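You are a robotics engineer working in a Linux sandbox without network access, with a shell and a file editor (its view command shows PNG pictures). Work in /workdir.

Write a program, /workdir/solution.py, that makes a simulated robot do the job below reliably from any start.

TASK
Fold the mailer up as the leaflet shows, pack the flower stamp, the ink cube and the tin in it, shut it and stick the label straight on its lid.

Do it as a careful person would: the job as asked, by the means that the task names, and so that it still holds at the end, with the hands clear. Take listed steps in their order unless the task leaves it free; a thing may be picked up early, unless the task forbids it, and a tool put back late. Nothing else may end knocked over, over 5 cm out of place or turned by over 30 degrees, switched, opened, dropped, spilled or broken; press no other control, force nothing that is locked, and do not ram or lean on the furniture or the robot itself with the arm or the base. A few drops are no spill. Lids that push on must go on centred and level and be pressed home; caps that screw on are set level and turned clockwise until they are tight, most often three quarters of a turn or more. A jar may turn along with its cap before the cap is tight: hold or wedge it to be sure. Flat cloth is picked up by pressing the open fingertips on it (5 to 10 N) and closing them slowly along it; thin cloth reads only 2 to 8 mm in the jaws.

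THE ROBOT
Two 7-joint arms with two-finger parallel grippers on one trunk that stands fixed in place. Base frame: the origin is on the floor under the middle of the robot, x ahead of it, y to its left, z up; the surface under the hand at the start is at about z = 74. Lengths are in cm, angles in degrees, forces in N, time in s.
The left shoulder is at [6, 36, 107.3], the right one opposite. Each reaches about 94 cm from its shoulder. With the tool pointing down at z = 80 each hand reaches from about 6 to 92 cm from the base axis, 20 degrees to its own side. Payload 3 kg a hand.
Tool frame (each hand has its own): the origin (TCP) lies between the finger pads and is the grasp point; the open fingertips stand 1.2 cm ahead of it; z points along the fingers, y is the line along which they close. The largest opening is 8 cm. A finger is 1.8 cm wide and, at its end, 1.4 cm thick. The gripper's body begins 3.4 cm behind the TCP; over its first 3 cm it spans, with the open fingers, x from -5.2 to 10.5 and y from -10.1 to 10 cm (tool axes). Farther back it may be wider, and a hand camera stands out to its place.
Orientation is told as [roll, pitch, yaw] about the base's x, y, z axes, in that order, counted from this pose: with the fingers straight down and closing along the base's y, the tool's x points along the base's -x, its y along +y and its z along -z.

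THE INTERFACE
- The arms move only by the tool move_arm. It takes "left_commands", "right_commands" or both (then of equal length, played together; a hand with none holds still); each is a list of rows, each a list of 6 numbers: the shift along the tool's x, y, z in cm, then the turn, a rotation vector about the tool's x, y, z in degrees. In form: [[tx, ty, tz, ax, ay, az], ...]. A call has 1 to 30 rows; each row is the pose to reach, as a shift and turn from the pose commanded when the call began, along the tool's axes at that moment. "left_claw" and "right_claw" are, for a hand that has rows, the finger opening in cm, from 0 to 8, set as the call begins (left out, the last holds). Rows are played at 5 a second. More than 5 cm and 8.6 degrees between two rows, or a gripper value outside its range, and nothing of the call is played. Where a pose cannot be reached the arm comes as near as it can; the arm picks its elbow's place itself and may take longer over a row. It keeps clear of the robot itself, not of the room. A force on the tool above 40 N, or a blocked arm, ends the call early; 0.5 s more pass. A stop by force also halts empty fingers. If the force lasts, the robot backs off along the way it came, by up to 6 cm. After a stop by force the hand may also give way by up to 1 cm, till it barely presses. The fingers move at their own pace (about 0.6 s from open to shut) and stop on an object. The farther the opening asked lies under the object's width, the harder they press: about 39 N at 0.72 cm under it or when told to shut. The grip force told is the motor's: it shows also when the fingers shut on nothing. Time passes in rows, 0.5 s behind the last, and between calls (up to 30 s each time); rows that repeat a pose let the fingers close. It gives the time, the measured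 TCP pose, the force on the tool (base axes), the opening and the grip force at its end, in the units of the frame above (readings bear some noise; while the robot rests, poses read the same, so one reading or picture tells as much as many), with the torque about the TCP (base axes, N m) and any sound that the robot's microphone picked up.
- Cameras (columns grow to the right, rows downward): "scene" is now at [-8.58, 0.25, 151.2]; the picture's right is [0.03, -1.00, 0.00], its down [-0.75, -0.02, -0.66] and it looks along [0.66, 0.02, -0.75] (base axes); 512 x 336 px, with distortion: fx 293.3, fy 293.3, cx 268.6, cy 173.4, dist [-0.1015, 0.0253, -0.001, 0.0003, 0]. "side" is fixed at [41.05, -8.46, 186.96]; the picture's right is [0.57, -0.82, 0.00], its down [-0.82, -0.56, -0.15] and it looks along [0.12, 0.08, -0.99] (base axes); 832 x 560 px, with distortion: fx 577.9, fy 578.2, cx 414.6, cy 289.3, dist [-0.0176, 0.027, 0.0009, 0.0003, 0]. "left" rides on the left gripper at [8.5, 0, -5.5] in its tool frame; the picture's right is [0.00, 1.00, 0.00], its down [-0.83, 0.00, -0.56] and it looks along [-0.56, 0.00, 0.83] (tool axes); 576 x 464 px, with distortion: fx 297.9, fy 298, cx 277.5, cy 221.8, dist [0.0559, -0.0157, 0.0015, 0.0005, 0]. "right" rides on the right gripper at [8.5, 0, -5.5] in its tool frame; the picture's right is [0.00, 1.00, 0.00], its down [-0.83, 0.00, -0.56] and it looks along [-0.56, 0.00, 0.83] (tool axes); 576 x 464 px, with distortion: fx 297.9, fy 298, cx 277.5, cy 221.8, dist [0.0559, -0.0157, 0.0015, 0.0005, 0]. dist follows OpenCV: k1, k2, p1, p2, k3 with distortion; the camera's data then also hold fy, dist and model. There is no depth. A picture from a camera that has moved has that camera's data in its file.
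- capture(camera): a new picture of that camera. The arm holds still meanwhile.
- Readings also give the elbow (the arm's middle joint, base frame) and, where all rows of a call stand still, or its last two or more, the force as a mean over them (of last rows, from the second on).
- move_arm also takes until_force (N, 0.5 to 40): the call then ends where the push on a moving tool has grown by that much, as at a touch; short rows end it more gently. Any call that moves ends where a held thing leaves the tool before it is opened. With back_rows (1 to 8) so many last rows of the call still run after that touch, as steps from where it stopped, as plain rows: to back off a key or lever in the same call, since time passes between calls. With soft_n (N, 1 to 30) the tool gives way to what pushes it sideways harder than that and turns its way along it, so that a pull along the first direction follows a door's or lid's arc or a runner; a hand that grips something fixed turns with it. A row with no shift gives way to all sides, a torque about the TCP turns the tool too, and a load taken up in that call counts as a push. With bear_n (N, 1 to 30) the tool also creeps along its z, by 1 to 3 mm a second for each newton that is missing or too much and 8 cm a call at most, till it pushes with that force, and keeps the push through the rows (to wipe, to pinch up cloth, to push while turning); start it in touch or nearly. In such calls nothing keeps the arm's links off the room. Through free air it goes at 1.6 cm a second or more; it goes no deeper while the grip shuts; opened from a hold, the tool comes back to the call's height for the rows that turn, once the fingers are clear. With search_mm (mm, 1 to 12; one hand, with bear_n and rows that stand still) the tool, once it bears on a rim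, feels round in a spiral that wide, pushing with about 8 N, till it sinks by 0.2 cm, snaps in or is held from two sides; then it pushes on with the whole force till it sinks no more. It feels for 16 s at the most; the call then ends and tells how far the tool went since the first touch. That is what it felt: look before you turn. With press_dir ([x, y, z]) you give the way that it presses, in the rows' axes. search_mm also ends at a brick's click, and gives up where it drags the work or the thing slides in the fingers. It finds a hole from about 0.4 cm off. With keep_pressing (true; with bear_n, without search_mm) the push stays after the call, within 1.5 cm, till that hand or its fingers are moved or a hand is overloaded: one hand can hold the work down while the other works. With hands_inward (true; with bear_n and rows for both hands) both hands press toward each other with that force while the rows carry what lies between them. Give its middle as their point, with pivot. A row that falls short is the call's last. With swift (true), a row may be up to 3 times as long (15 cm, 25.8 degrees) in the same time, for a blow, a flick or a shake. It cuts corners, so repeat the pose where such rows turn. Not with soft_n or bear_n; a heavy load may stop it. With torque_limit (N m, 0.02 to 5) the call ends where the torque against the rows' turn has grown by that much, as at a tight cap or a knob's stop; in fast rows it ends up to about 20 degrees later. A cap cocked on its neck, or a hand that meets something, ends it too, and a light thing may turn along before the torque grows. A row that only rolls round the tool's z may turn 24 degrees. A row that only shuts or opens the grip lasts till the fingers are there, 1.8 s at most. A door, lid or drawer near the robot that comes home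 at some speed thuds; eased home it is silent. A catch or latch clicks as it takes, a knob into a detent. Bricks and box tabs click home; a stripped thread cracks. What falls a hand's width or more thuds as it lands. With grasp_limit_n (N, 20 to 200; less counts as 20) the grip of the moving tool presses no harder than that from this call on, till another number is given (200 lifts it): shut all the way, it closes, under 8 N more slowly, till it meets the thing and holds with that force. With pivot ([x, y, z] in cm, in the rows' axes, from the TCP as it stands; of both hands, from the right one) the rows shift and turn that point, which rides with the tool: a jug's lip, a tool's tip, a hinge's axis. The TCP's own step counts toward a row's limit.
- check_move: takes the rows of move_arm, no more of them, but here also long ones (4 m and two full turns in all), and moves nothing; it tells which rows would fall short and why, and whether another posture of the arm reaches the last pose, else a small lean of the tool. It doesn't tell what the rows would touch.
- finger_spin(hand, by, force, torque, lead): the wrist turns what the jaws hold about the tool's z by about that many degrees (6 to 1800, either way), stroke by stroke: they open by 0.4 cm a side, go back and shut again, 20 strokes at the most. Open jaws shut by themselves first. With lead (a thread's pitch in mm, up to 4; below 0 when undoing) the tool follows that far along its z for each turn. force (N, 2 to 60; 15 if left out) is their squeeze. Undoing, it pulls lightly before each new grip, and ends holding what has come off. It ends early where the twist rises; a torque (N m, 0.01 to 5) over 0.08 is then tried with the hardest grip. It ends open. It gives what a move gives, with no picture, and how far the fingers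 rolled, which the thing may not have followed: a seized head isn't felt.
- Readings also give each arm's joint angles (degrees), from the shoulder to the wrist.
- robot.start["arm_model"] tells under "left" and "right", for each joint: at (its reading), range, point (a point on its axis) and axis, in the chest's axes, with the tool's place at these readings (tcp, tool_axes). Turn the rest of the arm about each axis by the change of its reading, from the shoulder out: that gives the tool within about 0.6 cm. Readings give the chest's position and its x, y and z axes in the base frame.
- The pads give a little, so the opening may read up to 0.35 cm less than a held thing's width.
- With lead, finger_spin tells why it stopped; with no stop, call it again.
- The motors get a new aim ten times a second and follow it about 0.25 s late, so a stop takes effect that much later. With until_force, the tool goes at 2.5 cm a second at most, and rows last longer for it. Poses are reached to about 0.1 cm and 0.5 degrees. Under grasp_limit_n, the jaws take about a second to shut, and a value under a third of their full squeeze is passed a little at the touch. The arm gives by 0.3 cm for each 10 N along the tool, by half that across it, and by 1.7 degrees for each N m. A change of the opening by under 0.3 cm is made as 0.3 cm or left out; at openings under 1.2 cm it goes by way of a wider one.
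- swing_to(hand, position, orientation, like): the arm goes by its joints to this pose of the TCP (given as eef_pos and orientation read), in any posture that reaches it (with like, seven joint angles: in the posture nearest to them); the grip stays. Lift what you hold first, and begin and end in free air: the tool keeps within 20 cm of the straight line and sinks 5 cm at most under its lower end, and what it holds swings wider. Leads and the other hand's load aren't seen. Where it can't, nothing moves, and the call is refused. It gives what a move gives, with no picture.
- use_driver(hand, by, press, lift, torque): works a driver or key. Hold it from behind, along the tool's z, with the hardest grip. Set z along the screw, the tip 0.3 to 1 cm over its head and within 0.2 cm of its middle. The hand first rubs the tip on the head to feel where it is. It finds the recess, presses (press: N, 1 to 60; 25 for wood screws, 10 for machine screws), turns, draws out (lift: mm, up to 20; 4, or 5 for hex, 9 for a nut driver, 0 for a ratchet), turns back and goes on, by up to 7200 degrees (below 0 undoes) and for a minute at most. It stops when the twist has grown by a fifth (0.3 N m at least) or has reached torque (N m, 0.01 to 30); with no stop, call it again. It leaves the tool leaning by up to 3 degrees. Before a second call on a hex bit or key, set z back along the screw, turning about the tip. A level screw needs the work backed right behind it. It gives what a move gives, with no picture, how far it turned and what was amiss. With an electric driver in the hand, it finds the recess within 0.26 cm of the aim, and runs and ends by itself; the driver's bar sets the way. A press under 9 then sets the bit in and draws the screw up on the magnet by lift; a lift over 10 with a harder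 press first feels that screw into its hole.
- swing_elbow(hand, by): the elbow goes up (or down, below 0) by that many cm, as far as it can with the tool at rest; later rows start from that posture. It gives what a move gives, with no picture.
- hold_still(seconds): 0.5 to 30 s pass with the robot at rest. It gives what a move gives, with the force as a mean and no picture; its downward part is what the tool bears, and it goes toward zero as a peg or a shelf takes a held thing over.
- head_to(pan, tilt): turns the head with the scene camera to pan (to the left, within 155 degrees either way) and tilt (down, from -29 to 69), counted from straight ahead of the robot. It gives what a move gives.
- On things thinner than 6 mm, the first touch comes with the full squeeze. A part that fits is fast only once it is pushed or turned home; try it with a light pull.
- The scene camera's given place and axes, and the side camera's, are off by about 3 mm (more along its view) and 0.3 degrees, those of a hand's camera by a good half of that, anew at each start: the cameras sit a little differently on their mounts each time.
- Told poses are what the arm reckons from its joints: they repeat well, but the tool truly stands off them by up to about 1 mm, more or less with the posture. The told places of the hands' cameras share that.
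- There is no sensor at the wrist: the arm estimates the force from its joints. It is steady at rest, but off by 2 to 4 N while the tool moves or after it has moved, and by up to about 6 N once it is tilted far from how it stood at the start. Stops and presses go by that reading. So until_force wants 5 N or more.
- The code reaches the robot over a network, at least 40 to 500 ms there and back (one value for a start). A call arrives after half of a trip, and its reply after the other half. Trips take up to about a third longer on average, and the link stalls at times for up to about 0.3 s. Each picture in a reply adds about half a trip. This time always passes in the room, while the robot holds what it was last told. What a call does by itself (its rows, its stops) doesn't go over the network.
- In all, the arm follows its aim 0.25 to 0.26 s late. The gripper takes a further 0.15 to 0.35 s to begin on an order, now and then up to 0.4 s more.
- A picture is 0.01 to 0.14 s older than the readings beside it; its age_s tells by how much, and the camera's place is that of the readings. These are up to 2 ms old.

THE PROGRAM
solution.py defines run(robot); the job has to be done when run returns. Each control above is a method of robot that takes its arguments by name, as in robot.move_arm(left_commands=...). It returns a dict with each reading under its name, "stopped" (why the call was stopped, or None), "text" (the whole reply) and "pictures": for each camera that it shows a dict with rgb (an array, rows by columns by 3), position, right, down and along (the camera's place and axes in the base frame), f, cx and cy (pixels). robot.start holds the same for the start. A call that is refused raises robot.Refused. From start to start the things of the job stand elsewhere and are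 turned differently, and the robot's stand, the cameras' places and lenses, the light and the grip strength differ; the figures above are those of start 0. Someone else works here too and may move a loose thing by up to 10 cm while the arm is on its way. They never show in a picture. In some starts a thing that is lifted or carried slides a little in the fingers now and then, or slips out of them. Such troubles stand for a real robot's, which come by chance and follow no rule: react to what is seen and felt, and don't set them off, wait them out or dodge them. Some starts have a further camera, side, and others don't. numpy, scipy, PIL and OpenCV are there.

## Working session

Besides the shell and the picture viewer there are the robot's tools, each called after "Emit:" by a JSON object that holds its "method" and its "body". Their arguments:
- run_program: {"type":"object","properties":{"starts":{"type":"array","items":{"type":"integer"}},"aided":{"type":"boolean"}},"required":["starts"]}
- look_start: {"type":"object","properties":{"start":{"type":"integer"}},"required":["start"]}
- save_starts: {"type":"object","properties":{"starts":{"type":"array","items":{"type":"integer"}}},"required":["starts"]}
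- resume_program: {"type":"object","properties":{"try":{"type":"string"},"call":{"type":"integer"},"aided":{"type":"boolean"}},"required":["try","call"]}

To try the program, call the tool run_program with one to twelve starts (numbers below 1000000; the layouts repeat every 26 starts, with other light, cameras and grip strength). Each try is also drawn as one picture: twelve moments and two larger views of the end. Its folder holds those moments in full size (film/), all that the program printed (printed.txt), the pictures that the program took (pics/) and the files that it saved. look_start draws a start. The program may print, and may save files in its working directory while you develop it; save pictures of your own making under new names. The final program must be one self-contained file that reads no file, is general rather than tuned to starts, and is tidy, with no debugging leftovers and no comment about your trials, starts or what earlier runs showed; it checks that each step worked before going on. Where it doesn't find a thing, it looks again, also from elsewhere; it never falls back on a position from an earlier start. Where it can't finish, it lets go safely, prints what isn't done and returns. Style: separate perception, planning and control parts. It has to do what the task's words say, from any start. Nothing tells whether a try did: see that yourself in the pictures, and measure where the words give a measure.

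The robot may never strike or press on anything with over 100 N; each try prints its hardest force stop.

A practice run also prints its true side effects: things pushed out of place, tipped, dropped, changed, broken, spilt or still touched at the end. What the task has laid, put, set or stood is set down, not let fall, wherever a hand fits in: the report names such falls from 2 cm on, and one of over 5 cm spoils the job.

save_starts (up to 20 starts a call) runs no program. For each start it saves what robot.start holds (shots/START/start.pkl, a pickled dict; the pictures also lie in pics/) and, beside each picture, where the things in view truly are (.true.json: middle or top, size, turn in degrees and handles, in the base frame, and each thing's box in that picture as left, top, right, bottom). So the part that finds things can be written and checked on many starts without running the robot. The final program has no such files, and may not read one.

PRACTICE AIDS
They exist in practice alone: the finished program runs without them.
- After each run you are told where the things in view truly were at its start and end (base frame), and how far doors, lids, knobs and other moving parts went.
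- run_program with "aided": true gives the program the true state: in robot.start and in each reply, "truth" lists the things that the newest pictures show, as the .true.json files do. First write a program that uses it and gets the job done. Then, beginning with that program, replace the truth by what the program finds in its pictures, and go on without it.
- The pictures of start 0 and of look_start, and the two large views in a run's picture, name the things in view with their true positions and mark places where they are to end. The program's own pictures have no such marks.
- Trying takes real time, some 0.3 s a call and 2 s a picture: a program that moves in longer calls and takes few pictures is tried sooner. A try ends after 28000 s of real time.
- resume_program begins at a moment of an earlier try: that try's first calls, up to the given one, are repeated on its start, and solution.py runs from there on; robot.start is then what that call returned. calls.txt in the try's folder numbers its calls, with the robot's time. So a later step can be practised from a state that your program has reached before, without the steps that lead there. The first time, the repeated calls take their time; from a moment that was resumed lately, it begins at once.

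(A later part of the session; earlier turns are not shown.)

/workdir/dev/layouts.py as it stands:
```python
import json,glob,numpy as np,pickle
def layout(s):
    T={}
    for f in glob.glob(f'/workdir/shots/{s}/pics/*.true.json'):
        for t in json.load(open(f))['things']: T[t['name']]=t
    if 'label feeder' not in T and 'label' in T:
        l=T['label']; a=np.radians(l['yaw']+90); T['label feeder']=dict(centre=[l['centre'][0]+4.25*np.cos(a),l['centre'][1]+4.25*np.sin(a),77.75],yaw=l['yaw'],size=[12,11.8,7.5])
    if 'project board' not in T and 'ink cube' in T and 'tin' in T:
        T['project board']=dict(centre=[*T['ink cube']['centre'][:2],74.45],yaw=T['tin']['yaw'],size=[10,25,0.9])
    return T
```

```bash
cd /workdir; grep -n -i -E "stop|force" runs/077_start186/calls.txt | head; grep -E "swung" runs/077_start186/log.txt | grep -v None; W=230 ./L2 077 186 "== stand_walls" | sed -n 1,24p; echo ...;  W=230 ./L2 077 186 "== shut_lid" | tail -32;  echo ---197; W=230 ./L2 077 197 "== pack" | sed -n 1,60p
```

```text
== stand_walls call 61
   elbow l 38 60.0 59 [0.06 0.03 0.  ]
148 to deep front: (47.5,-11.6,0.1 -89 0) F=41 B=52
165 deep front: (47.5,-11.6,0.1 -89 0) F=41 B=52 | r p=[ 4.14 -7.26  4.1 ] F=[-1.  -0.8 -0.1] w=8.01 H=20 q=[-57  55  65 148 -87  38 -10]
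   mismatch [0.096, 0.036]
   look 12 err [-0.11  0.28] -0.1 B=52/52 F=37/41
   RETRY the front wall does not stand
170 to deep front: (47.5,-11.6,0.1 -89 0) F=41 B=52
188 deep front: (47.7,-11.6,0.1 -89 0) F=146 B=52 Lfe=-10 Rfe=-10 | r p=[ 4.14 -7.28  4.15] F=[-0.9 -2.7  3.5] w=7.94 H=20 q=[-54  50  63 148 -84  33  -9]
   mismatch [0.037, 0.038]
   look 13 err [-0.13  0.2 ] 0.4 B=52/52 F=85/85
193 to deep back: (47.7,-11.6,0.1 -89 0) F=85 B=52
204 B88: f~83 (47.7,-11.6,0.1 -89 0) B=84 | r p=[2.92 7.85 5.41] F=[-0.9 -0.4  0. ] w=0.0 H=21 q=[ -26   80   66   81  -40  102 -133]
213 deep back: (47.5,-11.6,0.1 -89 0) F=85 B=146 Lbe=-12 Rbe=-12 | r p=[2.86 2.28 4.19] F=[-2.5  1.7  2.4] w=0.0 H=21 q=[ -47   65   69  127  -76   60 -110]
224 away: f~83 b~83 (47.5,-11.6,0.1 -89 0) 
   mismatch [0.025, 0.094]
   look 14 err [-0.06  0.2 ] 0.2 B=85/146
== fold_side('left') call 95
   elbow r 47 60.0 57 [-0.17  0.03 -0.1 ]
240 at back ear: f~83 b~83 (47.5,-11.6,0.1 -89 0)  | l p=[-13.8    4.63   3.15] F=[0.  0.7 1.6] w=5.98 H=20 q=[-40  78  63 122 -94  32 -12]
251 deep back ear: (47.5,-11.6,0.1 -89 0) F=85 B=71 Lbe=151 | l p=[-2.18  2.07  4.2 ] F=[-2.1  1.1  0.8] w=5.98 H=20 q=[-19  78  69 111 -99  53  76]
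254 back ear back: f~83 b~71 (47.5,-11.6,0.1 -89 0) | l p=[-10.11  -0.28   4.13] F=[2.4 1.5 0.7] w=5.98 H=20 q=[-39  81  63 125 -97  29  22]
   swung 265.0 l None [ 23 -14   0 135   0  59  62] [ 24 -15   0 135   0  59  63]
267 at front ear: b~71 (47.5,-11.6,0.1 -89 0) F=85 | l p=[-10.18  -6.49   4.09] F=[-0.1  1.8  1.4] w=5.98 H=23 q=[ 40  26   4 138 -13   7  96]
...
799 deep: tk[-5.6  5.5] tip[-7.47  3.8 ] (46.5,0.8,0.1 -90 0) tuck=97 Lw=100 Rt=85 Ri=94 Rw=102 | l p=[-3.39 -8.92  5.  ] F=[-0.7  2.5  5.1] w=0.0 H=21 q=[-27  47  63 139 -73  43   4]
803 on lid: tk[-5.6  5.5] tip[1.05 8.46] (46.5,0.8,0.1 -90 0) lid=80 tuck=97 Rt=85 Ri=94 Rw=99 | r p=[ 6.36 -0.56  9.52] F=[0.  0.6 0.8] w=0.0 q=[-51  67  69 137 -79  32 -15]
807 lid 86: tk[-5.6  4.3] tip[0.91 7.34] (46.5,0.8,0.1 -90 0) lid=86 tuck=93 Rt=85 Ri=94 Rw=99 | r p=[ 6.33 -0.7   8.41] F=[-0.4 -0.1  1.3] w=0.0 q=[-50  68  68 136 -81  31 -15]
817 lid pressed: tk[-5.6  3.1] tip[0.89 6.58] (46.5,0.8,0.1 -90 0) lid=92 tuck=88 Rt=85 Ri=94 Rw=99 | r p=[ 6.34 -0.72  7.64] F=[ 0.1 -0.4 11.2] w=0.0 q=[-49  68  66 136 -82  30 -14]
821 shut: (46.5,0.8,0.1 -90 0) Lt=87 Li=92 Lw=99 Rt=85 Ri=94 | r p=[28.97  0.76 22.03] F=[-0.7  0.1 -0.3] w=0.0 q=[-88  56 102 144 -60  69 -37]
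   mismatch [0.032, 0.035, 0.032, 0.034]
   look 41 err [-0.06  0.26] 0.7/91 lid=88/92 tuck=90/88
== stick_label call 375
   swung 835.2 r None [  0  13   0 118   0  47 -63] [  0  13   0 118   0  48 -63]
   see 42 label (array([ 0.15, -0.  ]), np.float64(-0.0)) 
   grasp (np.float64(0.4590594763174849), 'right', -14)
   swung 841.8 r None [   1   -1   -2  143 -123   22 -140] [   2   -1   -4  143 -123   22 -140]
842 swung:lab[39.7 15.1  7.5]/0/-9 None  | r p=[38.51  9.89 22.2 ] F=[ 0.4 -0.1  0.6] w=2.55 q=[   2   -1   -4  143 -123   22 -140]
845 at label:lab[39.7 15.1  7.7]/0/-9 None  | r p=[38.88 11.87  9.14] F=[-0.3 -1.2 -0.3] w=2.55 q=[   3   20   -2  136 -140   33 -118]
847 pinched:lab[39.8 15.3  8.3]/0/-9 None  | r p=[38.86 11.86  9.18] F=[ 0.4 -0.9  0.7] w=0.03 q=[   3   20   -2  136 -140   33 -118]
852 peeled:lab[40.1 17.1 19.3]/42/-9 None  | r p=[39.26 14.3  22.01] F=[-0.1  0.5 -1. ] w=0.03 q=[   3    4   -6  135 -122   20 -142]
   swung 854.5 r None [  46    8    3  133  -81   48 -149] [  44    8    5  133  -81   48 -149]
856 over lid:lab[ 2.1  4.3 11.4]/43/0 None  | r p=[ 1.76  1.46 14.1 ] F=[0.9 0.4 0.4] w=0.03 q=[  44   17    5  131  -89   48 -139]
860 laid:lab[2.1 0.3 7.5]/10/0 None  | r p=[ 1.74 -3.33  8.6 ] F=[-0.5 -0.3  0.9] w=0.03 q=[  49   22    5  134  -91   50 -129]
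   >> 865.9 c392 ['stopped in row 9 (left hand):  40 N  (hand on the other arm); ']
869 pinned:lab[3.4 0.1 7.3]/2/-2 None  | l p=[1.75 1.67 8.22] F=[-0.2  0.4  1.8] w=0.0 q=[ -29   75   74  111  -59   68 -108]
   off r c396 [-0.19 -1.28 -0.48] 2.5 [  49   21    4  136  -93   51 -125]
873 drawn:lab[ 3.5 -0.5  6.2]/2/-3 None  | r p=[ 2.9  -6.91  8.58] F=[0.1 6.5 0.6] w=1.15 H=8 q=[  51   20    6  139  -91   53 -123]
   off r c398 [-0.44 -1.45 -0.66] 2.4 [  48    5    6  147  -87   50 -132]
   swung 879.4 r None [-87  58 101 143 -62  71  53] [-88  56 101 143 -60  69  53]
890 dabbed:lab[ 3.5 -0.4  6.2]/2/-3 None  | l p=[2.08 2.68 7.62] F=[-2.8 -0.9  9.6] w=1.96 q=[ -8  41  48 118 -48  41  73]
898 dabbed:lab[ 3.5 -0.4  6.2]/2/-3 None  | l p=[ 2.06 -0.01  7.53] F=[-2.5 -1.7  9.6] w=2.03 q=[ -8  39  49 123 -49  39  75]
906 dabbed:lab[ 3.5 -0.4  6.2]/2/-3 None  | l p=[ 2.1  -2.74  7.41] F=[-1.2  0.3  8.3] w=1.99 q=[ -8  37  49 126 -49  37  78]
   see 44 label (array([-0.01, -0.14]), np.float64(0.7)) 
908 stuck:lab[ 3.5 -0.4  6.2]/2/-3 None  | l p=[ 1.93  1.49 18.45] F=[-0.9 -0.1  0.4] w=8.01 q=[-19  29  63 122 -34  49  65]
   label at (array([ 1.59, -0.42,  0.  ]), np.float64(-2.0000000000000075))
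== end call 414
---197
== pack call 240
561 to flower stamp:tin[-23.9  20.3   1.7]/0/57 ink[-30.9  24.8   1.8]/0/51 flo[-37.9  29.3   1.8]/0/61 None 
   see 19 flower stamp (array([-0.2,  0.2]), np.float64(1.0)) 
567 hover:tin[-23.9  20.3   1.7]/0/57 ink[-30.9  24.8   1.8]/0/51 flo[-37.9  29.3   1.8]/0/61 None  | l p=[-38.07  29.13   5.84] F=[-0.9  0.5 -0.6] w=7.62 q=[-53  78  70  88 -76  70 -84]
   see 20 flower stamp (array([0.1, 0.1]), np.float64(-1.0)) 
571 gripped:tin[-23.9  20.3   1.7]/0/57 ink[-30.9  24.8   1.8]/0/51 flo[-37.9  29.3   1.8]/0/61 None  | l p=[-37.99  29.41   2.78] F=[-1.9 -0.  -3. ] w=4.96 q=[-51  79  67  86 -77  68 -85]
   >> 573.1 c247 ['stopped in row 7 (left hand): the held thing left the tool; ']
573 beside:tin[-23.9  20.3   1.7]/0/57 ink[-30.9  24.8   1.8]/0/51 flo[-35.5  23.7   1.8]/0/83 None  | l p=[-34.25  19.43   5.79] F=[ 0.1 -0.7 -0.4] w=1.44 q=[-63  71  70 112 -78  65 -37]
   mismatch [0.029]
   look 21 err [-0.07  0.07] -0.4/89
573 SLIPPED:tin[-24.   20.3   1.7]/0/57 ink[-30.9  24.8   1.8]/0/51 flo[-35.6  23.6   1.8]/0/83 None  | l p=[-34.28  19.41   5.79] F=[ 0.1 -0.7 -0.4] w=1.44 q=[-63  71  70 112 -78  65 -37]
575 to flower stamp:tin[-24.   20.3   1.7]/0/57 ink[-30.9  24.8   1.8]/0/51 flo[-35.6  23.6   1.8]/0/83 None 
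   see 22 flower stamp (array([-0.09,  0.18]), np.float64(-1.0)) 
579 hover:tin[-24.   20.3   1.7]/0/57 ink[-30.9  24.8   1.8]/0/51 flo[-35.6  23.6   1.8]/0/83 None  | l p=[-35.71  23.53   5.85] F=[0.1 0.4 0.4] w=7.58 q=[-59  74  70 102 -77  68 -57]
   see 23 flower stamp (array([0.11, 0.08]), np.float64(1.0)) 
584 gripped:tin[-24.   20.3   1.7]/0/57 ink[-30.9  24.8   1.8]/0/51 flo[-35.5  23.7   1.8]/0/82 None  | l p=[-35.65  23.8    2.81] F=[-2.3  0.4  0.4] w=4.92 q=[-57  76  67 100 -79  66 -57]
587 beside:tin[-24.   20.3   1.7]/0/57 ink[-30.9  24.8   1.8]/0/51 flo[-25.5  -3.3   4.7]/0/-180 None  | l p=[-25.5   -3.49   5.73] F=[-1.6 -1.6  0.5] w=4.92 q=[-76  58  74 151 -86  55  71]
   mismatch [0.028]
   look 24 err [-0.06  0.12] -0.4/89
595 opened:tin[-24.   20.3   1.7]/0/57 ink[-30.9  24.8   1.8]/0/51 flo[ 2.2 -2.8  1.1]/0/179 None  | l p=[ 2.24 -2.99  3.15] F=[-2.8  1.3  0.1] w=5.92 q=[-23  67  67 122 -81  59  93]
600 to ink cube:tin[-24.   20.3   1.7]/0/57 ink[-30.9  24.8   1.8]/0/51 flo[ 2.2 -2.8  1.1]/0/179 None 
   elbow l 70 55.0 56 [ 0.   -0.03  0.03]
   see 25 ink cube (array([-0.3,  0.3]), np.float64(1.0)) 
607 hover:tin[-24.   20.3   1.7]/0/57 ink[-30.9  24.8   1.8]/0/51 flo[ 2.2 -2.8  1.1]/0/179 None  | l p=[-31.24  24.45   5.85] F=[ 0.6  1.6 -2.2] w=5.92 q=[-49  65  62 100 -68  60   3]
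   see 26 ink cube (array([-0.2,  0.2]), np.float64(1.0)) 
611 gripped:tin[-24.   20.3   1.7]/0/57 ink[-31.   24.8   1.8]/0/52 flo[ 2.2 -2.8  1.1]/0/179 None  | l p=[-31.15  24.62   2.84] F=[-3.4  1.2  0.6] w=3.33 q=[-47  68  59  99 -69  58   3]
614 beside:tin[-24.   20.3   1.7]/0/57 ink[-25.5  -3.3   4.6]/0/89 flo[ 2.2 -2.8  1.1]/0/179 None  | l p=[-25.49  -3.51   5.69] F=[-2.6  1.2 -1.4] w=3.33 q=[-69  43  69 151 -78  41  69]
   mismatch [0.041]
   look 27 err [-0.08  0.07] -0.4/89
   >> 616.7 c274 ['stopped in row 6 (left hand): the held thing left the tool; ']
617 SLIPPED:tin[-23.9  20.3   1.7]/0/57 ink[-18.2  -3.8   0.9]/0/89 flo[ 2.2 -2.7  1.1]/0/179 None  | l p=[-13.42  -3.67   9.6 ] F=[-1.5  1.5 -1.4] w=0.0 q=[-53  44  76 145 -68  47  78]
621 to ink cube:tin[-23.9  20.3   1.7]/0/57 ink[-18.2  -3.8   0.9]/0/89 flo[ 2.2 -2.7  1.1]/0/179 None 
   see 28 ink cube (array([-0.08,  0.29]), np.float64(-1.0)) 
631 wall taken:tin[-23.9  20.3   1.7]/0/57 ink[-18.2  -3.8   0.9]/0/89 flo[ 2.2 -2.7  1.1]/0/179 None  | r p=[ 8.41 -1.    5.81] F=[ 0.3 -0.   0.2] w=0.63 q=[-38  58  68 132 -77  54  82]
636 slid:tin[-26.   18.4   1.7]/0/57 ink[-20.3  -5.8   0.9]/0/89 flo[ 2.2 -2.7  1.1]/0/179 None  | r p=[29.08 -0.84 21.95] F=[-0.3  0.1 -0.3] w=4.03 q=[-91  57 101 143 -61  69  49]
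   mismatch [0.037]
   look 29 err [-0.   0.1] -0.4/89
639 hover:tin[-26.   18.3   1.7]/0/57 ink[-24.4  -1.4   0.9]/0/89 flo[ 2.2 -2.8  1.1]/0/179 None  | l p=[-20.49  -5.94   4.89] F=[-1.3  2.4 -0.5] w=5.99 q=[-53  43  65 148 -76  39  76]
   see 30 ink cube None {'name': 'ink cube', 'centre': [48.5, 25.5, 74.9], 'size': [3.4, 3.4, 1.8], 'yaw': 1.0, 'tilt': 0, 'foot_top_z': [74.0, 75.8]}
641 to ink cube:tin[-26.   18.3   1.7]/0/57 ink[-26.7   0.8   0.9]/0/89 flo[ 2.2 -2.8  1.1]/0/179 None 
   see 31 ink cube (array([-0.28,  0.19]), np.float64(-1.0)) 
646 hover:tin[-26.   18.3   1.7]/0/57 ink[-26.7   0.8   0.9]/0/89 flo[ 2.2 -2.8  1.1]/0/179 None  | l p=[-26.82   0.6    4.93] F=[-1.9 -1.6 -1. ] w=5.99 q=[-68  63  71 140 -85  58 -23]
   see 32 ink cube (array([0.02, 0.49]), np.float64(3.0)) 
650 gripped:tin[-26.   18.3   1.7]/0/57 ink[-26.7   0.9   0.9]/0/89 flo[ 2.2 -2.8  1.1]/0/179 None  | l p=[-27.15   0.91   1.87] F=[-1.1 -1.  -1. ] w=3.33 q=[-66  64  66 138 -89  56 -22]
654 beside:tin[-26.   18.3   1.7]/0/57 ink[-25.5  -3.    4.7]/0/-180 flo[ 2.2 -2.8  1.1]/0/179 None  | l p=[-25.51  -3.48   5.66] F=[-1.6  0.5 -0.3] w=3.33 q=[-70  58  73 147 -84  54  71]
   mismatch [0.037]
   look 33 err [-0.02  0.2 ] -0.4/89
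662 opened:tin[-26.   18.2   1.7]/0/57 ink[-3.  -2.5  1.1]/0/-180 flo[ 2.4 -2.9  1.1]/0/-180 None  | l p=[-3.08 -3.    3.18] F=[-2.9  1.4  4.2] w=4.22 q=[-28  65  66 124 -81  57  90]
667 to tin:tin[-26.   18.2   1.7]/0/57 ink[-3.1 -2.5  1.1]/0/-180 flo[ 2.4 -2.9  1.1]/0/179 None 
   elbow l 68 55.0 55 [-0.02 -0.05 -0.01]
   see 34 tin (array([-0.2,  0.1]), np.float64(31.0)) 
674 hover:tin[-26.   18.2   1.7]/0/57 ink[-3.1 -2.5  1.1]/0/-180 flo[ 2.4 -2.9  1.1]/0/179 None  | l p=[-26.02  17.97   5.68] F=[-2.3  0.2 -0.9] w=7.03 q=[-46  62  62 108 -69  58   9]
   see 35 tin (array([0. , 0.1]), np.float64(31.0)) 
679 gripped:tin[-26.   18.3   1.8]/0/57 ink[-3.1 -2.5  1.1]/0/-180 flo[ 2.4 -2.9  1.1]/0/179 None  | l p=[-26.07  18.19   2.65] F=[-1.  -0.8 -0.1] w=4.25 q=[-44  65  59 106 -71  55   9]
682 beside:tin[-25.6  -3.4   4.7]/0/99 ink[-3.1 -2.5  1.1]/0/-180 flo[ 2.4 -2.9  1.1]/0/179 None  | l p=[-25.53  -3.52   5.65] F=[-0.3 -1.  -1. ] w=4.25 q=[-63  43  67 147 -75  41  69]
   mismatch [0.039]
   look 36 err [-0.02  0.13] -0.2/89
690 opened:tin[-0.8  1.5  1. ]/0/99 ink[-3.4 -2.4  1.1]/0/-180 flo[ 2.2 -2.8  1.1]/0/179 None  | l p=[-0.85  1.17  3.36] F=[-1.9  1.4 -0.3] w=5.25 q=[-16  55  56 119 -79  47  93]
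   mismatch [0.049]
   look 37 err [-0.02  0.13] -0.3/89
```

```bash
cd /workdir; sed -n '/^def label_pinch/,$p' src/bd_poses.py; grep -n "LABEL" src/*.py | head -20; sed -n 385,398p runs/077_start186/calls.txt | cut -c1-200; grep -h "grasp" runs/07[67]_start*/log.txt; ls dev; ls runs/077_start186/film
```

```text
def label_pinch(label, skew, height, along=-2.6):
    return label @ over_label((0, along, height), skew)


def label_peel(label, skew, length):
    """Holds the label's free end with that length peeled off the feeder."""
    slope = np.radians(np.interp(length, [0, 2], [38, 52]))
    return label_pinch(label, skew, (1.6 + length) * np.sin(slope), PEEL_BAR + length - (1.6 + length) * np.cos(slope))


def label_laid(skew, height):
    """Holds the label's near end that high over the lid, while its far end stays on its place."""
    reach = np.sqrt(6.7 ** 2 - (1.08 * height) ** 2)
    return over_label((LABEL_X, 4.0 - reach, LID_TOP + height), skew)


def label_swings(label, box, skew):
    """The poses in free air to which the arm is swung: before the feeder and over the lid."""
    return label_pinch(label, skew, 14, -4.6), box @ label_laid(skew, 6).shifted(8 * Z)


def label_grasps(limbs, label, box):
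    """The ways to take the label and to lay it, those that strain the arm least first."""
    def rated(skew, hand, pinching, laying):
        at_feeder, over_lid = label_swings(label, box, skew)
        poses = ((at_feeder, pinching), (over_lid, laying), (label_peel(label, skew, 0), pinching),
                 (box @ label_laid(skew, 2).shifted(-3 * Y), laying))
        postures, strains = zip(*(limbs[hand].easiest(pose, like) for pose, like in poses))
        return Grasp(max(strains) + 0.014 * abs(skew) + 0.1 * (hand == 'right'), hand, skew, *postures[:2])

    grasps = (rated(skew, *posture) for skew in (0, -14, 14) for posture in LABEL_POSTURES)
    return sorted(grasps, key=lambda grasp: grasp.strain)


def label_pin(hand):
    return standing(tool((LABEL_X, 2.0, 0), Y, (SIDE[hand] * 8, 20), at=(FINGER, 0, TIP)), 0, LID_TOP + 1)
src/bb_see.py:9:LABEL_HEIGHT = TABLE + 7.5
src/bb_see.py:10:BOARD_SIZE, FEEDER_SIZE, LABEL_SIZE, STAMP_SIZE = (10.0, 25.0), (12.0, 11.8), (5.6, 8.0), (5.0, 3.2)
src/bb_see.py:112:    tones, places = scene.from_above(LABEL_HEIGHT, (57, -35), 33, 0.3)
src/bb_see.py:113:    contrast, place, yaw = best_match(np.clip(tones[..., 2], -60, 40), places, rectangle(LABEL_SIZE),
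src/bb_see.py:115:    return flat_pose(*place, LABEL_HEIGHT, yaw) if contrast > 50 else None
src/bb_see.py:122:    contrast, place, yaw = best_match(paper, places, rectangle(LABEL_SIZE), rectangle(np.add(LABEL_SIZE, 1)), 6,
src/bd_poses.py:13:LABEL_LEAN = 52                             # as flat as the table lets the hand lie
src/bd_poses.py:14:LABEL_X = 2.0                               # the leaflet shows the label this far right of the lid's middle
src/bd_poses.py:16:LABEL_POSTURES = (('left', (60, 55, -4, 75, -65, 35, 15), (64, 20, -9, 135, -100, 33, 58)),     # at the feeder, over the lid
src/bd_poses.py:292:    pose = tool(point, -X, (0, -LABEL_LEAN), at=(0, 0, TIP))
src/bd_poses.py:309:    return over_label((LABEL_X, 4.0 - reach, LID_TOP + height), skew)
src/bd_poses.py:326:    grasps = (rated(skew, *posture) for skew in (0, -14, 14) for posture in LABEL_POSTURES)
src/bd_poses.py:331:    return standing(tool((LABEL_X, 2.0, 0), Y, (SIDE[hand] * 8, 20), at=(FINGER, 0, TIP)), 0, LID_TOP + 1)
src/e_job.py:851:        low = THICK * np.sin(np.radians(LABEL_LEAN)) + 0.25 + 0.01 * abs(skew)
src/e_job.py:867:            dab = tool((LABEL_X, y, LID_TOP + 1), -Y, at=(0, 0, TIP))
src/e_job.py:875:        place = self.box @ Pose((LABEL_X, 0, LID_TOP))
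src/e_job.py:877:            self.go(hand, looking(vec(LABEL_X, 0, LID_TOP), -Y, height, 22), claw=8)
385 851.1 s move_arm
386 852.5 s move_arm
387 854.5 s swing_to
388 854.6 s capture
389 856.2 s move_arm
390 860.2 s move_arm
391 863.3 s move_arm
392 865.9 s move_arm
393 866.7 s move_arm
394 867.8 s move_arm
395 869.2 s move_arm
396 870.4 s move_arm
397 872.8 s move_arm
398 874.0 s move_arm
   grasp (np.float64(0.21612014310413424), 'right', 0)
   grasp (np.float64(0.32987983752434824), 'right', 0)
   grasp (np.float64(0.23767085541579763), 'right', 0)
   grasp (np.float64(0.39052133523746724), 'left', -14)
   grasp (np.float64(0.41142217073497434), 'right', 0)
   grasp (np.float64(0.27283532576059855), 'left', 0)
   grasp (np.float64(0.5398342553911235), 'left', 0)
   grasp (np.float64(0.2474220073044393), 'left', 0)
   grasp (np.float64(0.20449329869593078), 'left', 0)
   grasp (np.float64(0.6136643470744257), 'left', 0)
   grasp (np.float64(0.25299429869206985), 'left', 0)
   grasp (np.float64(0.22542463586138192), 'left', 0)
   grasp (np.float64(0.3051812826212656), 'right', 0)
   grasp (np.float64(0.42028243534533294), 'right', 0)
   grasp (np.float64(0.4590594763174849), 'right', -14)
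   grasp (np.float64(0.3125449054534368), 'left', 0)
   grasp (np.float64(0.3844643588785838), 'left', 0)
   grasp (np.float64(0.12550819549735942), 'left', 0)
   grasp (np.float64(0.36252475605258316), 'right', 0)
   grasp (np.float64(0.10023796634395608), 'left', 0)
   grasp (np.float64(0.31478614235131785), 'right', 0)
   grasp (np.float64(0.09549842136371899), 'left', 0)
   grasp (np.float64(0.3568486197435516), 'left', 0)
agg.py
arms.py
cam.py
chk.py
contr.py
e1.py
e2.py
e3.py
e4.py
e5.py
e6.py
fe.py
fitik.py
front.py
grid.py
help.py
items.py
lab3.py
lab4.py
lab_ik.py
lab_ik2.py
labmock.py
layouts.py
lib0.py
mis.py
mock.py
mocklid.sh
model.py
pc.py
plan.py
plan2.py
q.py
regress.py
runmock.py
see.py
show.py
stats.py
sub.py
sw.py
sw2.py
sweep.py
tilts.py
tones.py
vis.py
x1.py
00_0s.png
01_31s.png
02_83s.png
03_132s.png
04_193s.png
05_297s.png
06_462s.png
07_547s.png
08_608s.png
09_692s.png
10_786s.png
11_908s.png
```

```bash
cd /workdir; cat dev/runmock.py; cat dev/mock.py | cut -c1-260
```

```text
import sys, os, pickle; sys.path.insert(0, '/workdir/dev'); os.chdir('/workdir/tmp')
from mock import Mock
from multiprocessing import Pool
SRC = open('/workdir/solution.py').read().replace("open('log.txt', 'w')", "__import__('sys').stdout")
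def one(n):
    g = {}; exec(SRC, g)
    m = Mock(n); g['run'](m); return n, f"{n} ({m.T['mailer']['yaw']:.0f}) t={m.t:.0f} " + m.summary(float(os.environ.get('LIM', 2))), m.segs
if __name__ == '__main__':
    R = Pool(2).map(one, [int(a) for a in sys.argv[1:]] or range(26), 1)
    if os.environ.get('OUT'): pickle.dump({n: g for n, _, g in R}, open(os.environ['OUT'], 'wb'))
    else:
        for r in R: print(r[1])
"""kinematic stand-in for the robot: reach, arm against arm, hands against the room"""
import sys, os, numpy as np
sys.path.insert(0, '/workdir/dev')
from layouts import layout
from chk import Kin, hand_world, _S, cKDTree, Rot, poly_dist
import pickle
D = np.diag([-1., 1, -1])
def boxdist(P, t, top):
    a = np.radians(t['yaw']); q = (P[:, :2] - t['centre'][:2]) @ np.array([[np.cos(a), -np.sin(a)], [np.sin(a), np.cos(a)]])
    d = np.column_stack([np.abs(q) - np.array(t['size'][:2]) / 2, P[:, 2] - top])
    return np.linalg.norm(np.maximum(d, 0), axis=1) + np.minimum(d.max(1), 0)
class Mock:
    class Refused(Exception): pass
    def __init__(s, n):
        s.start = pickle.load(open(f'/workdir/shots/{n}/start.pkl', 'rb')); s.T = layout(n); s.t = 0; s.tag = ''; s.worst = {}; s.panels = None
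        s.K = {h: Kin(s.start['arm_model'][h]) for h in ('left', 'right')}; s.q = {h: s.K[h].at.copy() for h in s.K}
        s.P = {h: (np.array(s.start[h + '_eef_pos']), Rot.from_euler('xyz', s.start[h + '_orientation'], degrees=True).as_matrix() @ D) for h in s.K}
        s.w = {h: 8.0 for h in s.K}; s.cache = {}; s.segs = {}
    def mark(s, tag, hand):
        s.tag = tag
        if os.environ.get('Q') and hand: print(f'{s.t:.0f} {tag} {hand[0]}', np.int32(s.q[hand]), f'tilt {s.K[hand].tilt(s.q[hand]):.0f}')
    seg = None
    def segment(s, hand, spread):
        f = sys._getframe(2)
        if f.f_code.co_name == 'from_aside': f = f.f_back
        name = f.f_code.co_name
        if name == 'lift_front': name += '.w' if hand == f.f_locals['worker'] else '.h'
        if name == 'crease_ears' and spread == 0: name += '.front'
        if name == 'take_front': name += str(f.f_locals['lean'])
        s.seg = {**(s.seg or {}), hand[0]: name + '.' + hand[0]}
        return float(os.environ.get('TILT', spread)) if spread else 0
    def note(s, what, v):
        k = (s.tag, what)
        if os.environ.get('WHY') and os.environ['WHY'] in what and v < s.worst.get(k, 1e9) and getattr(s, 'job', None) and s.job.box is not None:
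            h = 'left' if what[0] == 'l' else 'right'; p, R = s.P[h]; f = sys._getframe(); names = []
            while f: names.append(f.f_code.co_name); f = f.f_back
            names = [n for n in names[3:] if n not in ('move_arm', '_play', 'move', 'go', 'shift')][:2]
            s.why = {**getattr(s, 'why', {}), k: (v, f"{names} box{s.job.box.p[:2].round(0)} p{(s.job.box.inverse() @ p).round(0)} lean{np.degrees(np.arcsin(-s.job.box.R.T @ R[:, 2]))[:2].round(0)} q{np.int32(s.q[h])}")}
        s.worst[k] = min(s.worst.get(k, 1e9), v)
        if s.seg and (what[1] == '.' or what in ('arms', 'hands')):
            k = (s.seg.get(what[0], '-'), what[2:]) if what[1] == '.' else (s.seg.get('l', '') + '+' + s.seg.get('r', ''), what)
            s.segs[k] = min(s.segs.get(k, (1e9, '')), (v, s.tag))
    def read(s, **kw):
        r = dict(t=round(s.t, 1), text='t:', stopped=None, pictures={}); r.update(kw)
        for h, (p, R) in s.P.items():
            r.update({h + '_eef_pos': p.tolist(), h + '_orientation': Rot.from_matrix(R @ D).as_euler('xyz', degrees=True).tolist(), h + '_gripper_width': max(s.w[h], 0.16), h + '_wrist_force': [0, 0, 0], h + '_torque': [0, 0, 0], h + '_finger_force': 25, h + 
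        return r
    def check(s, moved):
        for h in s.K:
            if h in moved or h not in s.cache:
                q0 = s.q[h]; s.q[h], e = s.K[h].track(*s.P[h], q0); s.note(h[0] + '.flip', 3 + s.q[h][5] / 5); s.note(h[0] + '.FOLD', (min(172, 184 + 23 * min(np.sin(np.radians(s.q[h][4])), 0)) - s.q[h][3]) / 4); s.note(h[0] + '.wind', s.q[h][5] / 15 if abs(s.
                s.note(h[0] + '.reach', -e + 3 if e > 0.3 else 9); m = np.minimum(s.q[h] - s.K[h].rng[:, 0], s.K[h].rng[:, 1] - s.q[h]); s.note(f'{h[0]}.j{m.argmin() + 1}', m.min() / 2)
                parts = hand_world(*s.P[h], round(s.w[h] * 2) / 2); A = np.vstack([v[::3] for v in parts.values()]); S = s.K[h].spheres(s.q[h]); s.cache[h] = (A, S, cKDTree(A))
                B = np.vstack([v for k, v in parts.items() if k != 'finger']); s.note(h[0] + '.table', B[:, 2].min() - 74 + 1); s.note(h[0] + '.tip', (parts['finger'][:, 2].min() - 74) * 10 + 3)
                for n, top in (('label feeder', 81.6), ('project board', 76.7)):
                    if n in s.T: s.note(h[0] + '.' + n.split()[1], min(boxdist(A, s.T[n], top).min(), (boxdist(S[:, :3], s.T[n], top) - S[:, 3]).min()))
        j = getattr(s, 'job', None)
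        if j and j.box is not None and os.environ.get('PANELS') and j.angles.get('back', 0) > 70:
            key = (j.box.p.tobytes(), repr(j.angles))
            if s.panels is None or s.panels[0] != key:
                pts = []
                for o in s.outlines(j.box, j.angles):
                    for a, b in zip(o, np.roll(o, -1, 0)): pts += [np.linspace(a + (b - a) * t, o.mean(0), 14) for t in np.linspace(0, 1, int(np.linalg.norm(b - a) / 0.5) + 2)]
                s.panels = (key, cKDTree(np.vstack(pts)))
            for h in moved:
                parts = hand_world(*s.P[h], round(s.w[h] * 2) / 2); S = s.cache[h][1]
                s.note(h[0] + '.CARD', min(s.panels[1].query(np.vstack([v for k, v in parts.items() if k != 'finger']), distance_upper_bound=2)[0].min(), (s.panels[1].query(S[:, :3])[0] - S[:, 3]).min() + 1))
        (A, S, TA), (B, U, TB) = s.cache['left'], s.cache['right']
        s.note('arms', min((np.linalg.norm(S[:, None, :3] - U[None, :, :3], axis=2) - S[:, None, 3] - U[None, :, 3]).min(), (TA.query(U[:, :3])[0] - U[:, 3]).min(), (TB.query(S[:, :3])[0] - S[:, 3]).min()))
        s.note('hands', TA.query(B, distance_upper_bound=4)[0].min() + 1)
    def move_arm(s, until_force=None, **kw):
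        rows = {h: kw[h + '_commands'] for h in s.K if h + '_commands' in kw}; P0 = dict(s.P)
        for h in rows: s.w[h] = kw.get(h + '_claw', s.w[h])
        for n in ('tin', 'ink cube', 'flower stamp'):
            for h in rows:
                if kw.get(h + '_claw') == 0 and np.linalg.norm(s.P[h][0] - s.T[n]['centre']) < 1.6: s.w[h] = s.T[n]['size'][0]
        if kw.get('bear_n') == 9 and 'left' in rows:
            d = P0['left'][1] @ np.array(rows['left'][-1][:3])
            for n in ('project board', 'tin', 'ink cube', 'flower stamp'): s.T[n]['centre'] = list(np.add(s.T[n]['centre'], d))
        for k in range(len(next(iter(rows.values())))):
            for h in rows:
                r = np.array(rows[h][k]); p, R = P0[h]; new = (p + R @ r[:3], R @ Rot.from_rotvec(r[3:], degrees=True).as_matrix())
                assert np.linalg.norm(new[0] - s.P[h][0]) <= 5 and np.degrees(Rot.from_matrix(new[1].T @ s.P[h][1]).magnitude()) <= 8.6, (s.tag, 'row too long')
                s.P[h] = new; low = hand_world(*new, round(s.w[h] * 2) / 2)['finger'][:, 2].min()
                if until_force and low < 74.05:
                    s.P[h] = (new[0] + [0, 0, 74.05 - low], new[1]); s.check(rows); s.t += 1
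                    return s.read(stopped='touch', text='t: as was asked')
            s.t += 0.2; s.check(rows)
        s.t += 0.7
        return s.read(stopped='touch', text='t: as was asked') if until_force and until_force < 9 else s.read()
    def swing_to(s, hand, position, orientation, like):
        s.P[hand] = (np.array(position), Rot.from_euler('xyz', orientation, degrees=True).as_matrix() @ D); q = np.array(like, float)
        s.note(hand[0] + '.SWING', 0 if s.P[hand][0][2] < 94 and 'label' not in s.seg.get('r') else 9); s.q[hand], e = s.K[hand].track(*s.P[hand], q); s.q[hand], e = s.K[hand].track(*s.P[hand], s.q[hand]); s.t += 4; s.check([hand])
        return s.read()
    def swing_elbow(s, hand, by):
        K = s.K[hand]; goal = K.fk(s.q[hand])[2][3][2] + by
        for _ in range(200):
            p0, R0, pts, axs = K.fk(s.q[hand]); n = np.linalg.svd(np.vstack([np.cross(axs, p0 - pts).T, 30 * axs.T]))[2][-1]
            best = min((K.track(*s.P[hand], s.q[hand] + d * n)[0] for d in (3, -3)), key=lambda q: abs(K.fk(q)[2][3][2] - goal))
            if abs(K.fk(best)[2][3][2] - goal) > abs(pts[3][2] - goal) - 0.003: break
            s.q[hand] = best
        s.t += 3; s.check([hand])
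        return s.read()
    def hold_still(s, seconds): s.t += seconds + 0.2; return s.read()
    def summary(s, lim=2.0):
        if os.environ.get('WHY'): return ''.join(f'\n   {t}:{w} {v:.1f} {x}' for (t, w), (v, x) in s.why.items() if v < lim)
        return '; '.join(f'{t}:{w} {v:.1f}' for (t, w), v in s.worst.items() if v < lim and 'tip' not in w and not ('board' in w and (t in ('hover', 'gripped', '') or 'board slid' in t)) and not ('feeder' in w and t in ('swung', 'at label') and v > 0.5))
```

```bash
cd /workdir; cat dev/labmock.py | cut -c1-220; sed -n 1,60p src/bd_poses.py; sed -n 283,298p src/bd_poses.py; cat dev/chk.py | cut -c1-220 | sed -n 1,80p
```

```text
import sys, os; sys.path.insert(0, '/workdir/dev'); os.chdir('/workdir/tmp')
from mock import Mock
from multiprocessing import Pool
def one(n):
    g = {}; exec(open('/workdir/solution.py').read().replace("open('log.txt', 'w')", "open('/dev/null','w')"), g); g['STAGES']=['label']
    m = Mock(n); m.T['mailer'] = dict(centre=[45,2,74], yaw=-90); g['run'](m); return f"{n} t={m.t:.0f} {m.tag} " + m.summary(float(os.environ.get('LIM', 2)))
if __name__ == '__main__':
    for r in Pool(2).imap(one, [int(a) for a in sys.argv[1:]] or range(26)): print(r[:330])


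# ---------------------------------------------------------------------------
# Planning: poses of the hands, in the blank's frame unless they are given a thing's pose
# ---------------------------------------------------------------------------

SIDE = {'left': -1.0, 'right': 1.0}         # along the blank's x, as it lies for the work
EAR_OPENING = 6.0
FLAP = 6.3                                  # from a side flap's edge to the crease that it is lifted round
PINCH, DEEP_PINCH = 1.2, 2.4                # from the inner wall's edge to the TCP
LID_TOP = HEIGHT + 0.2
CREASING = (22, 13, 13), (17, 28, 16), (12, 45, 16), (9, 62, 16), (8, 80, 16), (9, 97, 16)     # lid, tuck flap, hand's lean
LABEL_LEAN = 52                             # as flat as the table lets the hand lie
LABEL_X = 2.0                               # the leaflet shows the label this far right of the lid's middle
PEEL_BAR = -1.35                            # where the label leaves the feeder, from the label's middle
LABEL_POSTURES = (('left', (60, 55, -4, 75, -65, 35, 15), (64, 20, -9, 135, -100, 33, 58)),     # at the feeder, over the lid
                  ('right', (20, 22, -20, 138, 140, 28, -60), (47, 19, 3, 138, -105, 35, -123)),
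                  ('right', (5, 20, 0, 140, -135, 30, -110), (47, 19, 3, 138, -105, 35, -123)))
Grasp = namedtuple('Grasp', 'strain hand skew pinching laying')


def looking(target, camera, height, slant):
    """A pose that high over the target from which the hand camera sees it at that slant."""
    return tool(target + ((height + 5.5) * np.tan(np.radians(slant)) - 8.5) * unit(camera) + height * Z, camera)


def side_views(box):
    """For both hands, a way to where their cameras see the whole mailer."""
    return {hand: [looking(box @ (0, 4, 0), sign * Y, 28, 38)] for hand, sign in OUTWARD.items()}


def waiting_pose(box, hand, like):
    """A pose in free air on the hand's own side of the blank, turned as `like` is."""
    camera = turn(Z, lean_and_yaw(box.R @ like.R, hand)[1]) @ -X
    place = vec(np.clip(box.p[0], 48, 56), box.p[1] + 29 * OUTWARD[hand], box.p[2] + 22)
    return box.inverse() @ tool(place, camera)


def board_hold(board):
    """Fingertips between the things on the board."""
    spot = max(board @ [(0, y, 1) for y in (-4.2, 4.2)], key=lambda spot: np.linalg.norm(spot[:2] - SHOULDER['left']))
    return tool(spot, max((sign * board.R[:, 1] for sign in (1, -1)), key=lambda v: v @ vec(-0.5, 1, 0)), at=(0, 0, TIP))


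def edge_ways(on_edge, length, beyond, floor, last):
    """Three ways for a fingertip that presses on a flat panel's edge: up with that edge, round behind the
    panel when it has sprung back, and over till the panel is folded by `last`."""
    def on_arc(angle, radius, under=0.0):
        a = np.radians(angle)
        return on_edge(radius * np.cos(a) - beyond, floor + radius * np.sin(a) - under)

    up = [on_arc(a, length - np.interp(a, [0, 8, 25, 45, 64], [0.35, 0.35, 0.5, 0.5, 0.35])) for a in steps(0, 64, 4)]
    behind = [on_arc(62, length + 1), on_arc(35, length + 1.5), on_arc(15, length + 1.2), on_arc(15, length + 0.7, 0.9)]
    over = [on_arc(a, np.interp(a, [70, 100], [length, length - 1.2]), np.interp(a, [15, 25, 70, 100], [0.9, 1.2, 1.2, 0]))
            for a in steps(10, last, 7)]
    return up + up[-1:] * 5, behind, over


def front_lift(box):
    """For the flat blank as it lies: the hand that lifts the front wall, the other hand's hold on the base, and

def on_lid(hand, angle):
    s = SIDE[hand]
    point = on_panel({'back': 90, 'lid': angle}, 'lid', s * 6.6, 20.0, -CARD / 2)
    return tool(point, s * X, (s * 28, 0), at=(FINGER, s * THICK, TIP))


def over_label(point, skew):
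    """Jaws on a label that runs along y, leaning toward its near end and turned sideways in their own plane by `skew`."""
    pose = tool(point, -X, (0, -LABEL_LEAN), at=(0, 0, TIP))
    return pose.turned(np.asarray(point, float), pose.R[:, 1], skew)


def label_pinch(label, skew, height, along=-2.6):
    return label @ over_label((0, along, height), skew)

"""offline checker: hand / arm geometry against the mailer"""
import itertools, pickle, os
import numpy as np, cv2
from scipy.spatial.transform import Rotation as Rot
from scipy.spatial import cKDTree
def _boxpts(x, y, z, d=0.4):
    g = [np.linspace(a, b, max(2, int(abs(b - a) / d) + 2)) for a, b in (x, y, z)]
    P = np.array(np.meshgrid(*g, indexing='ij')).reshape(3, -1).T
    on = np.zeros(len(P), bool)
    for k, (a, b) in enumerate((x, y, z)): on |= (P[:, k] == a) | (P[:, k] == b)
    return P[on]
def hand_parts(w):
    F = []
    for s in (1, -1):
        p = _boxpts((-.9, .9), (0, 1), (-3.4, 1.2), 0.2); p[:, 1] *= np.interp(p[:, 2], [-3.4, -2.2, -0.3, 1.2], [2.6, 2.6, 1.5, 1.4]); p[:, 0] *= np.interp(p[:, 2], [-3.4, -0.3, 1.2], [1.17, 1.0, 1.0]); p[:, 1] = s * (p
    B = _boxpts((-1, 1), (-10.1, 10.1), (-10.5, -3.4), 0.2); B[:, 0] *= np.interp(abs(B[:, 1]), [0, 3, 10.1], [3.15, 3.1, 2.1]) * np.interp(B[:, 2], [-7, -3.4], [1, 0.7])
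    C = _boxpts((-1.1, 1.1), (-1.8, 1.8), (-1.1, 1.1)) @ Rot.from_euler('y', -34, degrees=True).as_matrix().T + [9.3, 0, -6.7]
    C = np.vstack([C, np.linspace([3, 0, -9.6], [8.5, 0, -7.3], 10)])
    a = np.linspace(0, 6.28, 40); FL = np.array([[4.5 * np.cos(t), 4.5 * np.sin(t), z] for t in a for z in np.arange(-26, -10.5, 0.7)])
    return dict(finger=np.vstack(F), body=B[::3], block=_boxpts((-5.2, -3), (-2.2, 2.2), (-7.9, -3.8)), cam=C, flange=FL, plug=_boxpts((-1, 1), (-10, -4), (-12.6, -10.5)))
_HP = {}
def hand_world(p, R, w):
    if w not in _HP: _HP[w] = hand_parts(w)
    return {k: v @ R.T + p for k, v in _HP[w].items()}
def poly_dist(P, poly):
    o = poly[0]; n = np.cross(poly[1] - o, poly[-1] - o); n /= np.linalg.norm(n); u = (poly[1] - o) / np.linalg.norm(poly[1] - o); v = np.cross(n, u)
    q = np.column_stack([(P - o) @ u, (P - o) @ v]); h = (P - o) @ n; V = np.column_stack([(poly - o) @ u, (poly - o) @ v])
    d = np.full(len(P), 1e9); inside = np.zeros(len(P), bool)
    for a, b in zip(V, np.roll(V, -1, 0)):
        t = np.clip((q - a) @ (b - a) / ((b - a) @ (b - a)), 0, 1); d = np.minimum(d, np.linalg.norm(q - a - t[:, None] * (b - a), axis=1))
        with np.errstate(all='ignore'): inside ^= ((a[1] > q[:, 1]) != (b[1] > q[:, 1])) & (q[:, 0] < (b[0] - a[0]) * (q[:, 1] - a[1]) / (b[1] - a[1]) + a[0])
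    d[inside] = 0
    return np.hypot(d, h).min() - 0.075
class Kin:
    def __init__(s, m):
        s.at = np.array(m['at']); s.rng = np.array(m['range']); s.pt = np.array(m['point']) + [0, 0, 107.3]; s.ax = np.array(m['axis']); s.ax /= np.linalg.norm(s.ax, axis=1)[:, None]
        s.side = -np.sign(s.pt[0][1]) * np.sign(s.ax[5][1]); s.tcp = np.array(m['tcp']) + [0, 0, 107.3]; s.R = np.array(m['tool_axes']).T
    def fk(s, q):
        R = np.eye(3); t = np.zeros(3); pts = []; axs = []
        for p, a, d in zip(s.pt, s.ax, np.radians(q - s.at)):
            pts.append(R @ p + t); axs.append(R @ a)
            K = np.array([[0, -a[2], a[1]], [a[2], 0, -a[0]], [-a[1], a[0], 0]]); r = np.eye(3) + np.sin(d) * K + (1 - np.cos(d)) * K @ K
            t = R @ (p - r @ p) + t; R = R @ r
        return R @ s.tcp + t, R @ s.R, np.array(pts), np.array(axs)
    def ik(s, p, R, q, it=60):
        q = np.array(q, float); mid = getattr(s, 'home', np.array([0, 0, 0, 110, 0, 70, -45.])); wt = np.array([.3, .3, 1, .3, .5, .5, .05])
        for i in range(it):
            p0, R0_, pts, axs = s.fk(q)
            e = np.r_[p - p0, 30 * Rot.from_matrix(R @ R0_.T).as_rotvec()]
            J = np.vstack([np.cross(axs, p0 - pts).T, 30 * axs.T]); Ji = J.T @ np.linalg.inv(J @ J.T + 2 * np.eye(6))
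            n = np.linalg.norm(e); dq = Ji @ (e * min(1, 8 / (n + 1e-9)))
            if i < it - 8: dq += (np.eye(7) - Ji @ J) @ (np.radians(mid - q) * wt * 0.3)
            q = np.clip(q + np.degrees(dq), s.rng[:, 0], s.rng[:, 1])
        return q, n
    def track(s, p, R, q):
        q = np.array(q, float)
        for i in range(25):
            p0, R0_, pts, axs = s.fk(q)
            e = np.r_[p - p0, 30 * Rot.from_matrix(R @ R0_.T).as_rotvec()]; n = np.linalg.norm(e)
            if n < 0.02: break
            J = np.vstack([np.cross(axs, p0 - pts).T, 30 * axs.T]); e = e * min(1, 2 / n)
            for _ in range(3):
                dq = np.degrees(J.T @ np.linalg.solve(J @ J.T + 0.5 * np.eye(6), e)); out = (q + dq < s.rng[:, 0]) | (q + dq > s.rng[:, 1])
                if not out.any(): break
                J[:, out] = 0
            q = np.clip(q + dq, s.rng[:, 0], s.rng[:, 1])
        return q, n
    def tilt(s, q):
        pts = s.fk(q)[2]; a = pts[4] - pts[0]; a /= np.linalg.norm(a); up = np.array([0, 0, 1.]) - a[2] * a; up /= np.linalg.norm(up); e = pts[3] - pts[0]
        return np.degrees(np.arctan2(e @ np.cross(up, a) * np.sign(pts[0][1]), e @ up))
    def spheres(s, q):
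        p, R, pts, axs = s.fk(q); top = p - R[:, 2] * 20.7
        seg = [(pts[1], pts[2], 7), (pts[2], pts[3], 7), (pts[3], pts[4], 6.5), (pts[4], top, 5.5), (pts[4], pts[4] + axs[5] * s.side * 8, 5), (pts[4] + axs[5] * s.side * 8, pts[4] + axs[5] * s.side * 8 + (pts[3] - pts[4
        return np.vstack([np.column_stack([np.linspace(a, b, 12), np.full(12, r)]) for a, b, r in seg])
_S = pickle.load(open('/workdir/shots/4/start.pkl', 'rb'))
KIN = {h: Kin(_S['arm_model'][h]) for h in ('left', 'right')}
MA = np.array([[0, 1., 0], [-1, 0, 0], [0, 0, 1]])
def report(tag, hands, polys, centres=((40, 0), (56, -8)), lim=1.0, Q={}):
    """hands: {side: (p, R, w)} in the mailer frame"""
    out = []; H = {h: hand_world(*v) for h, v in hands.items()}
```

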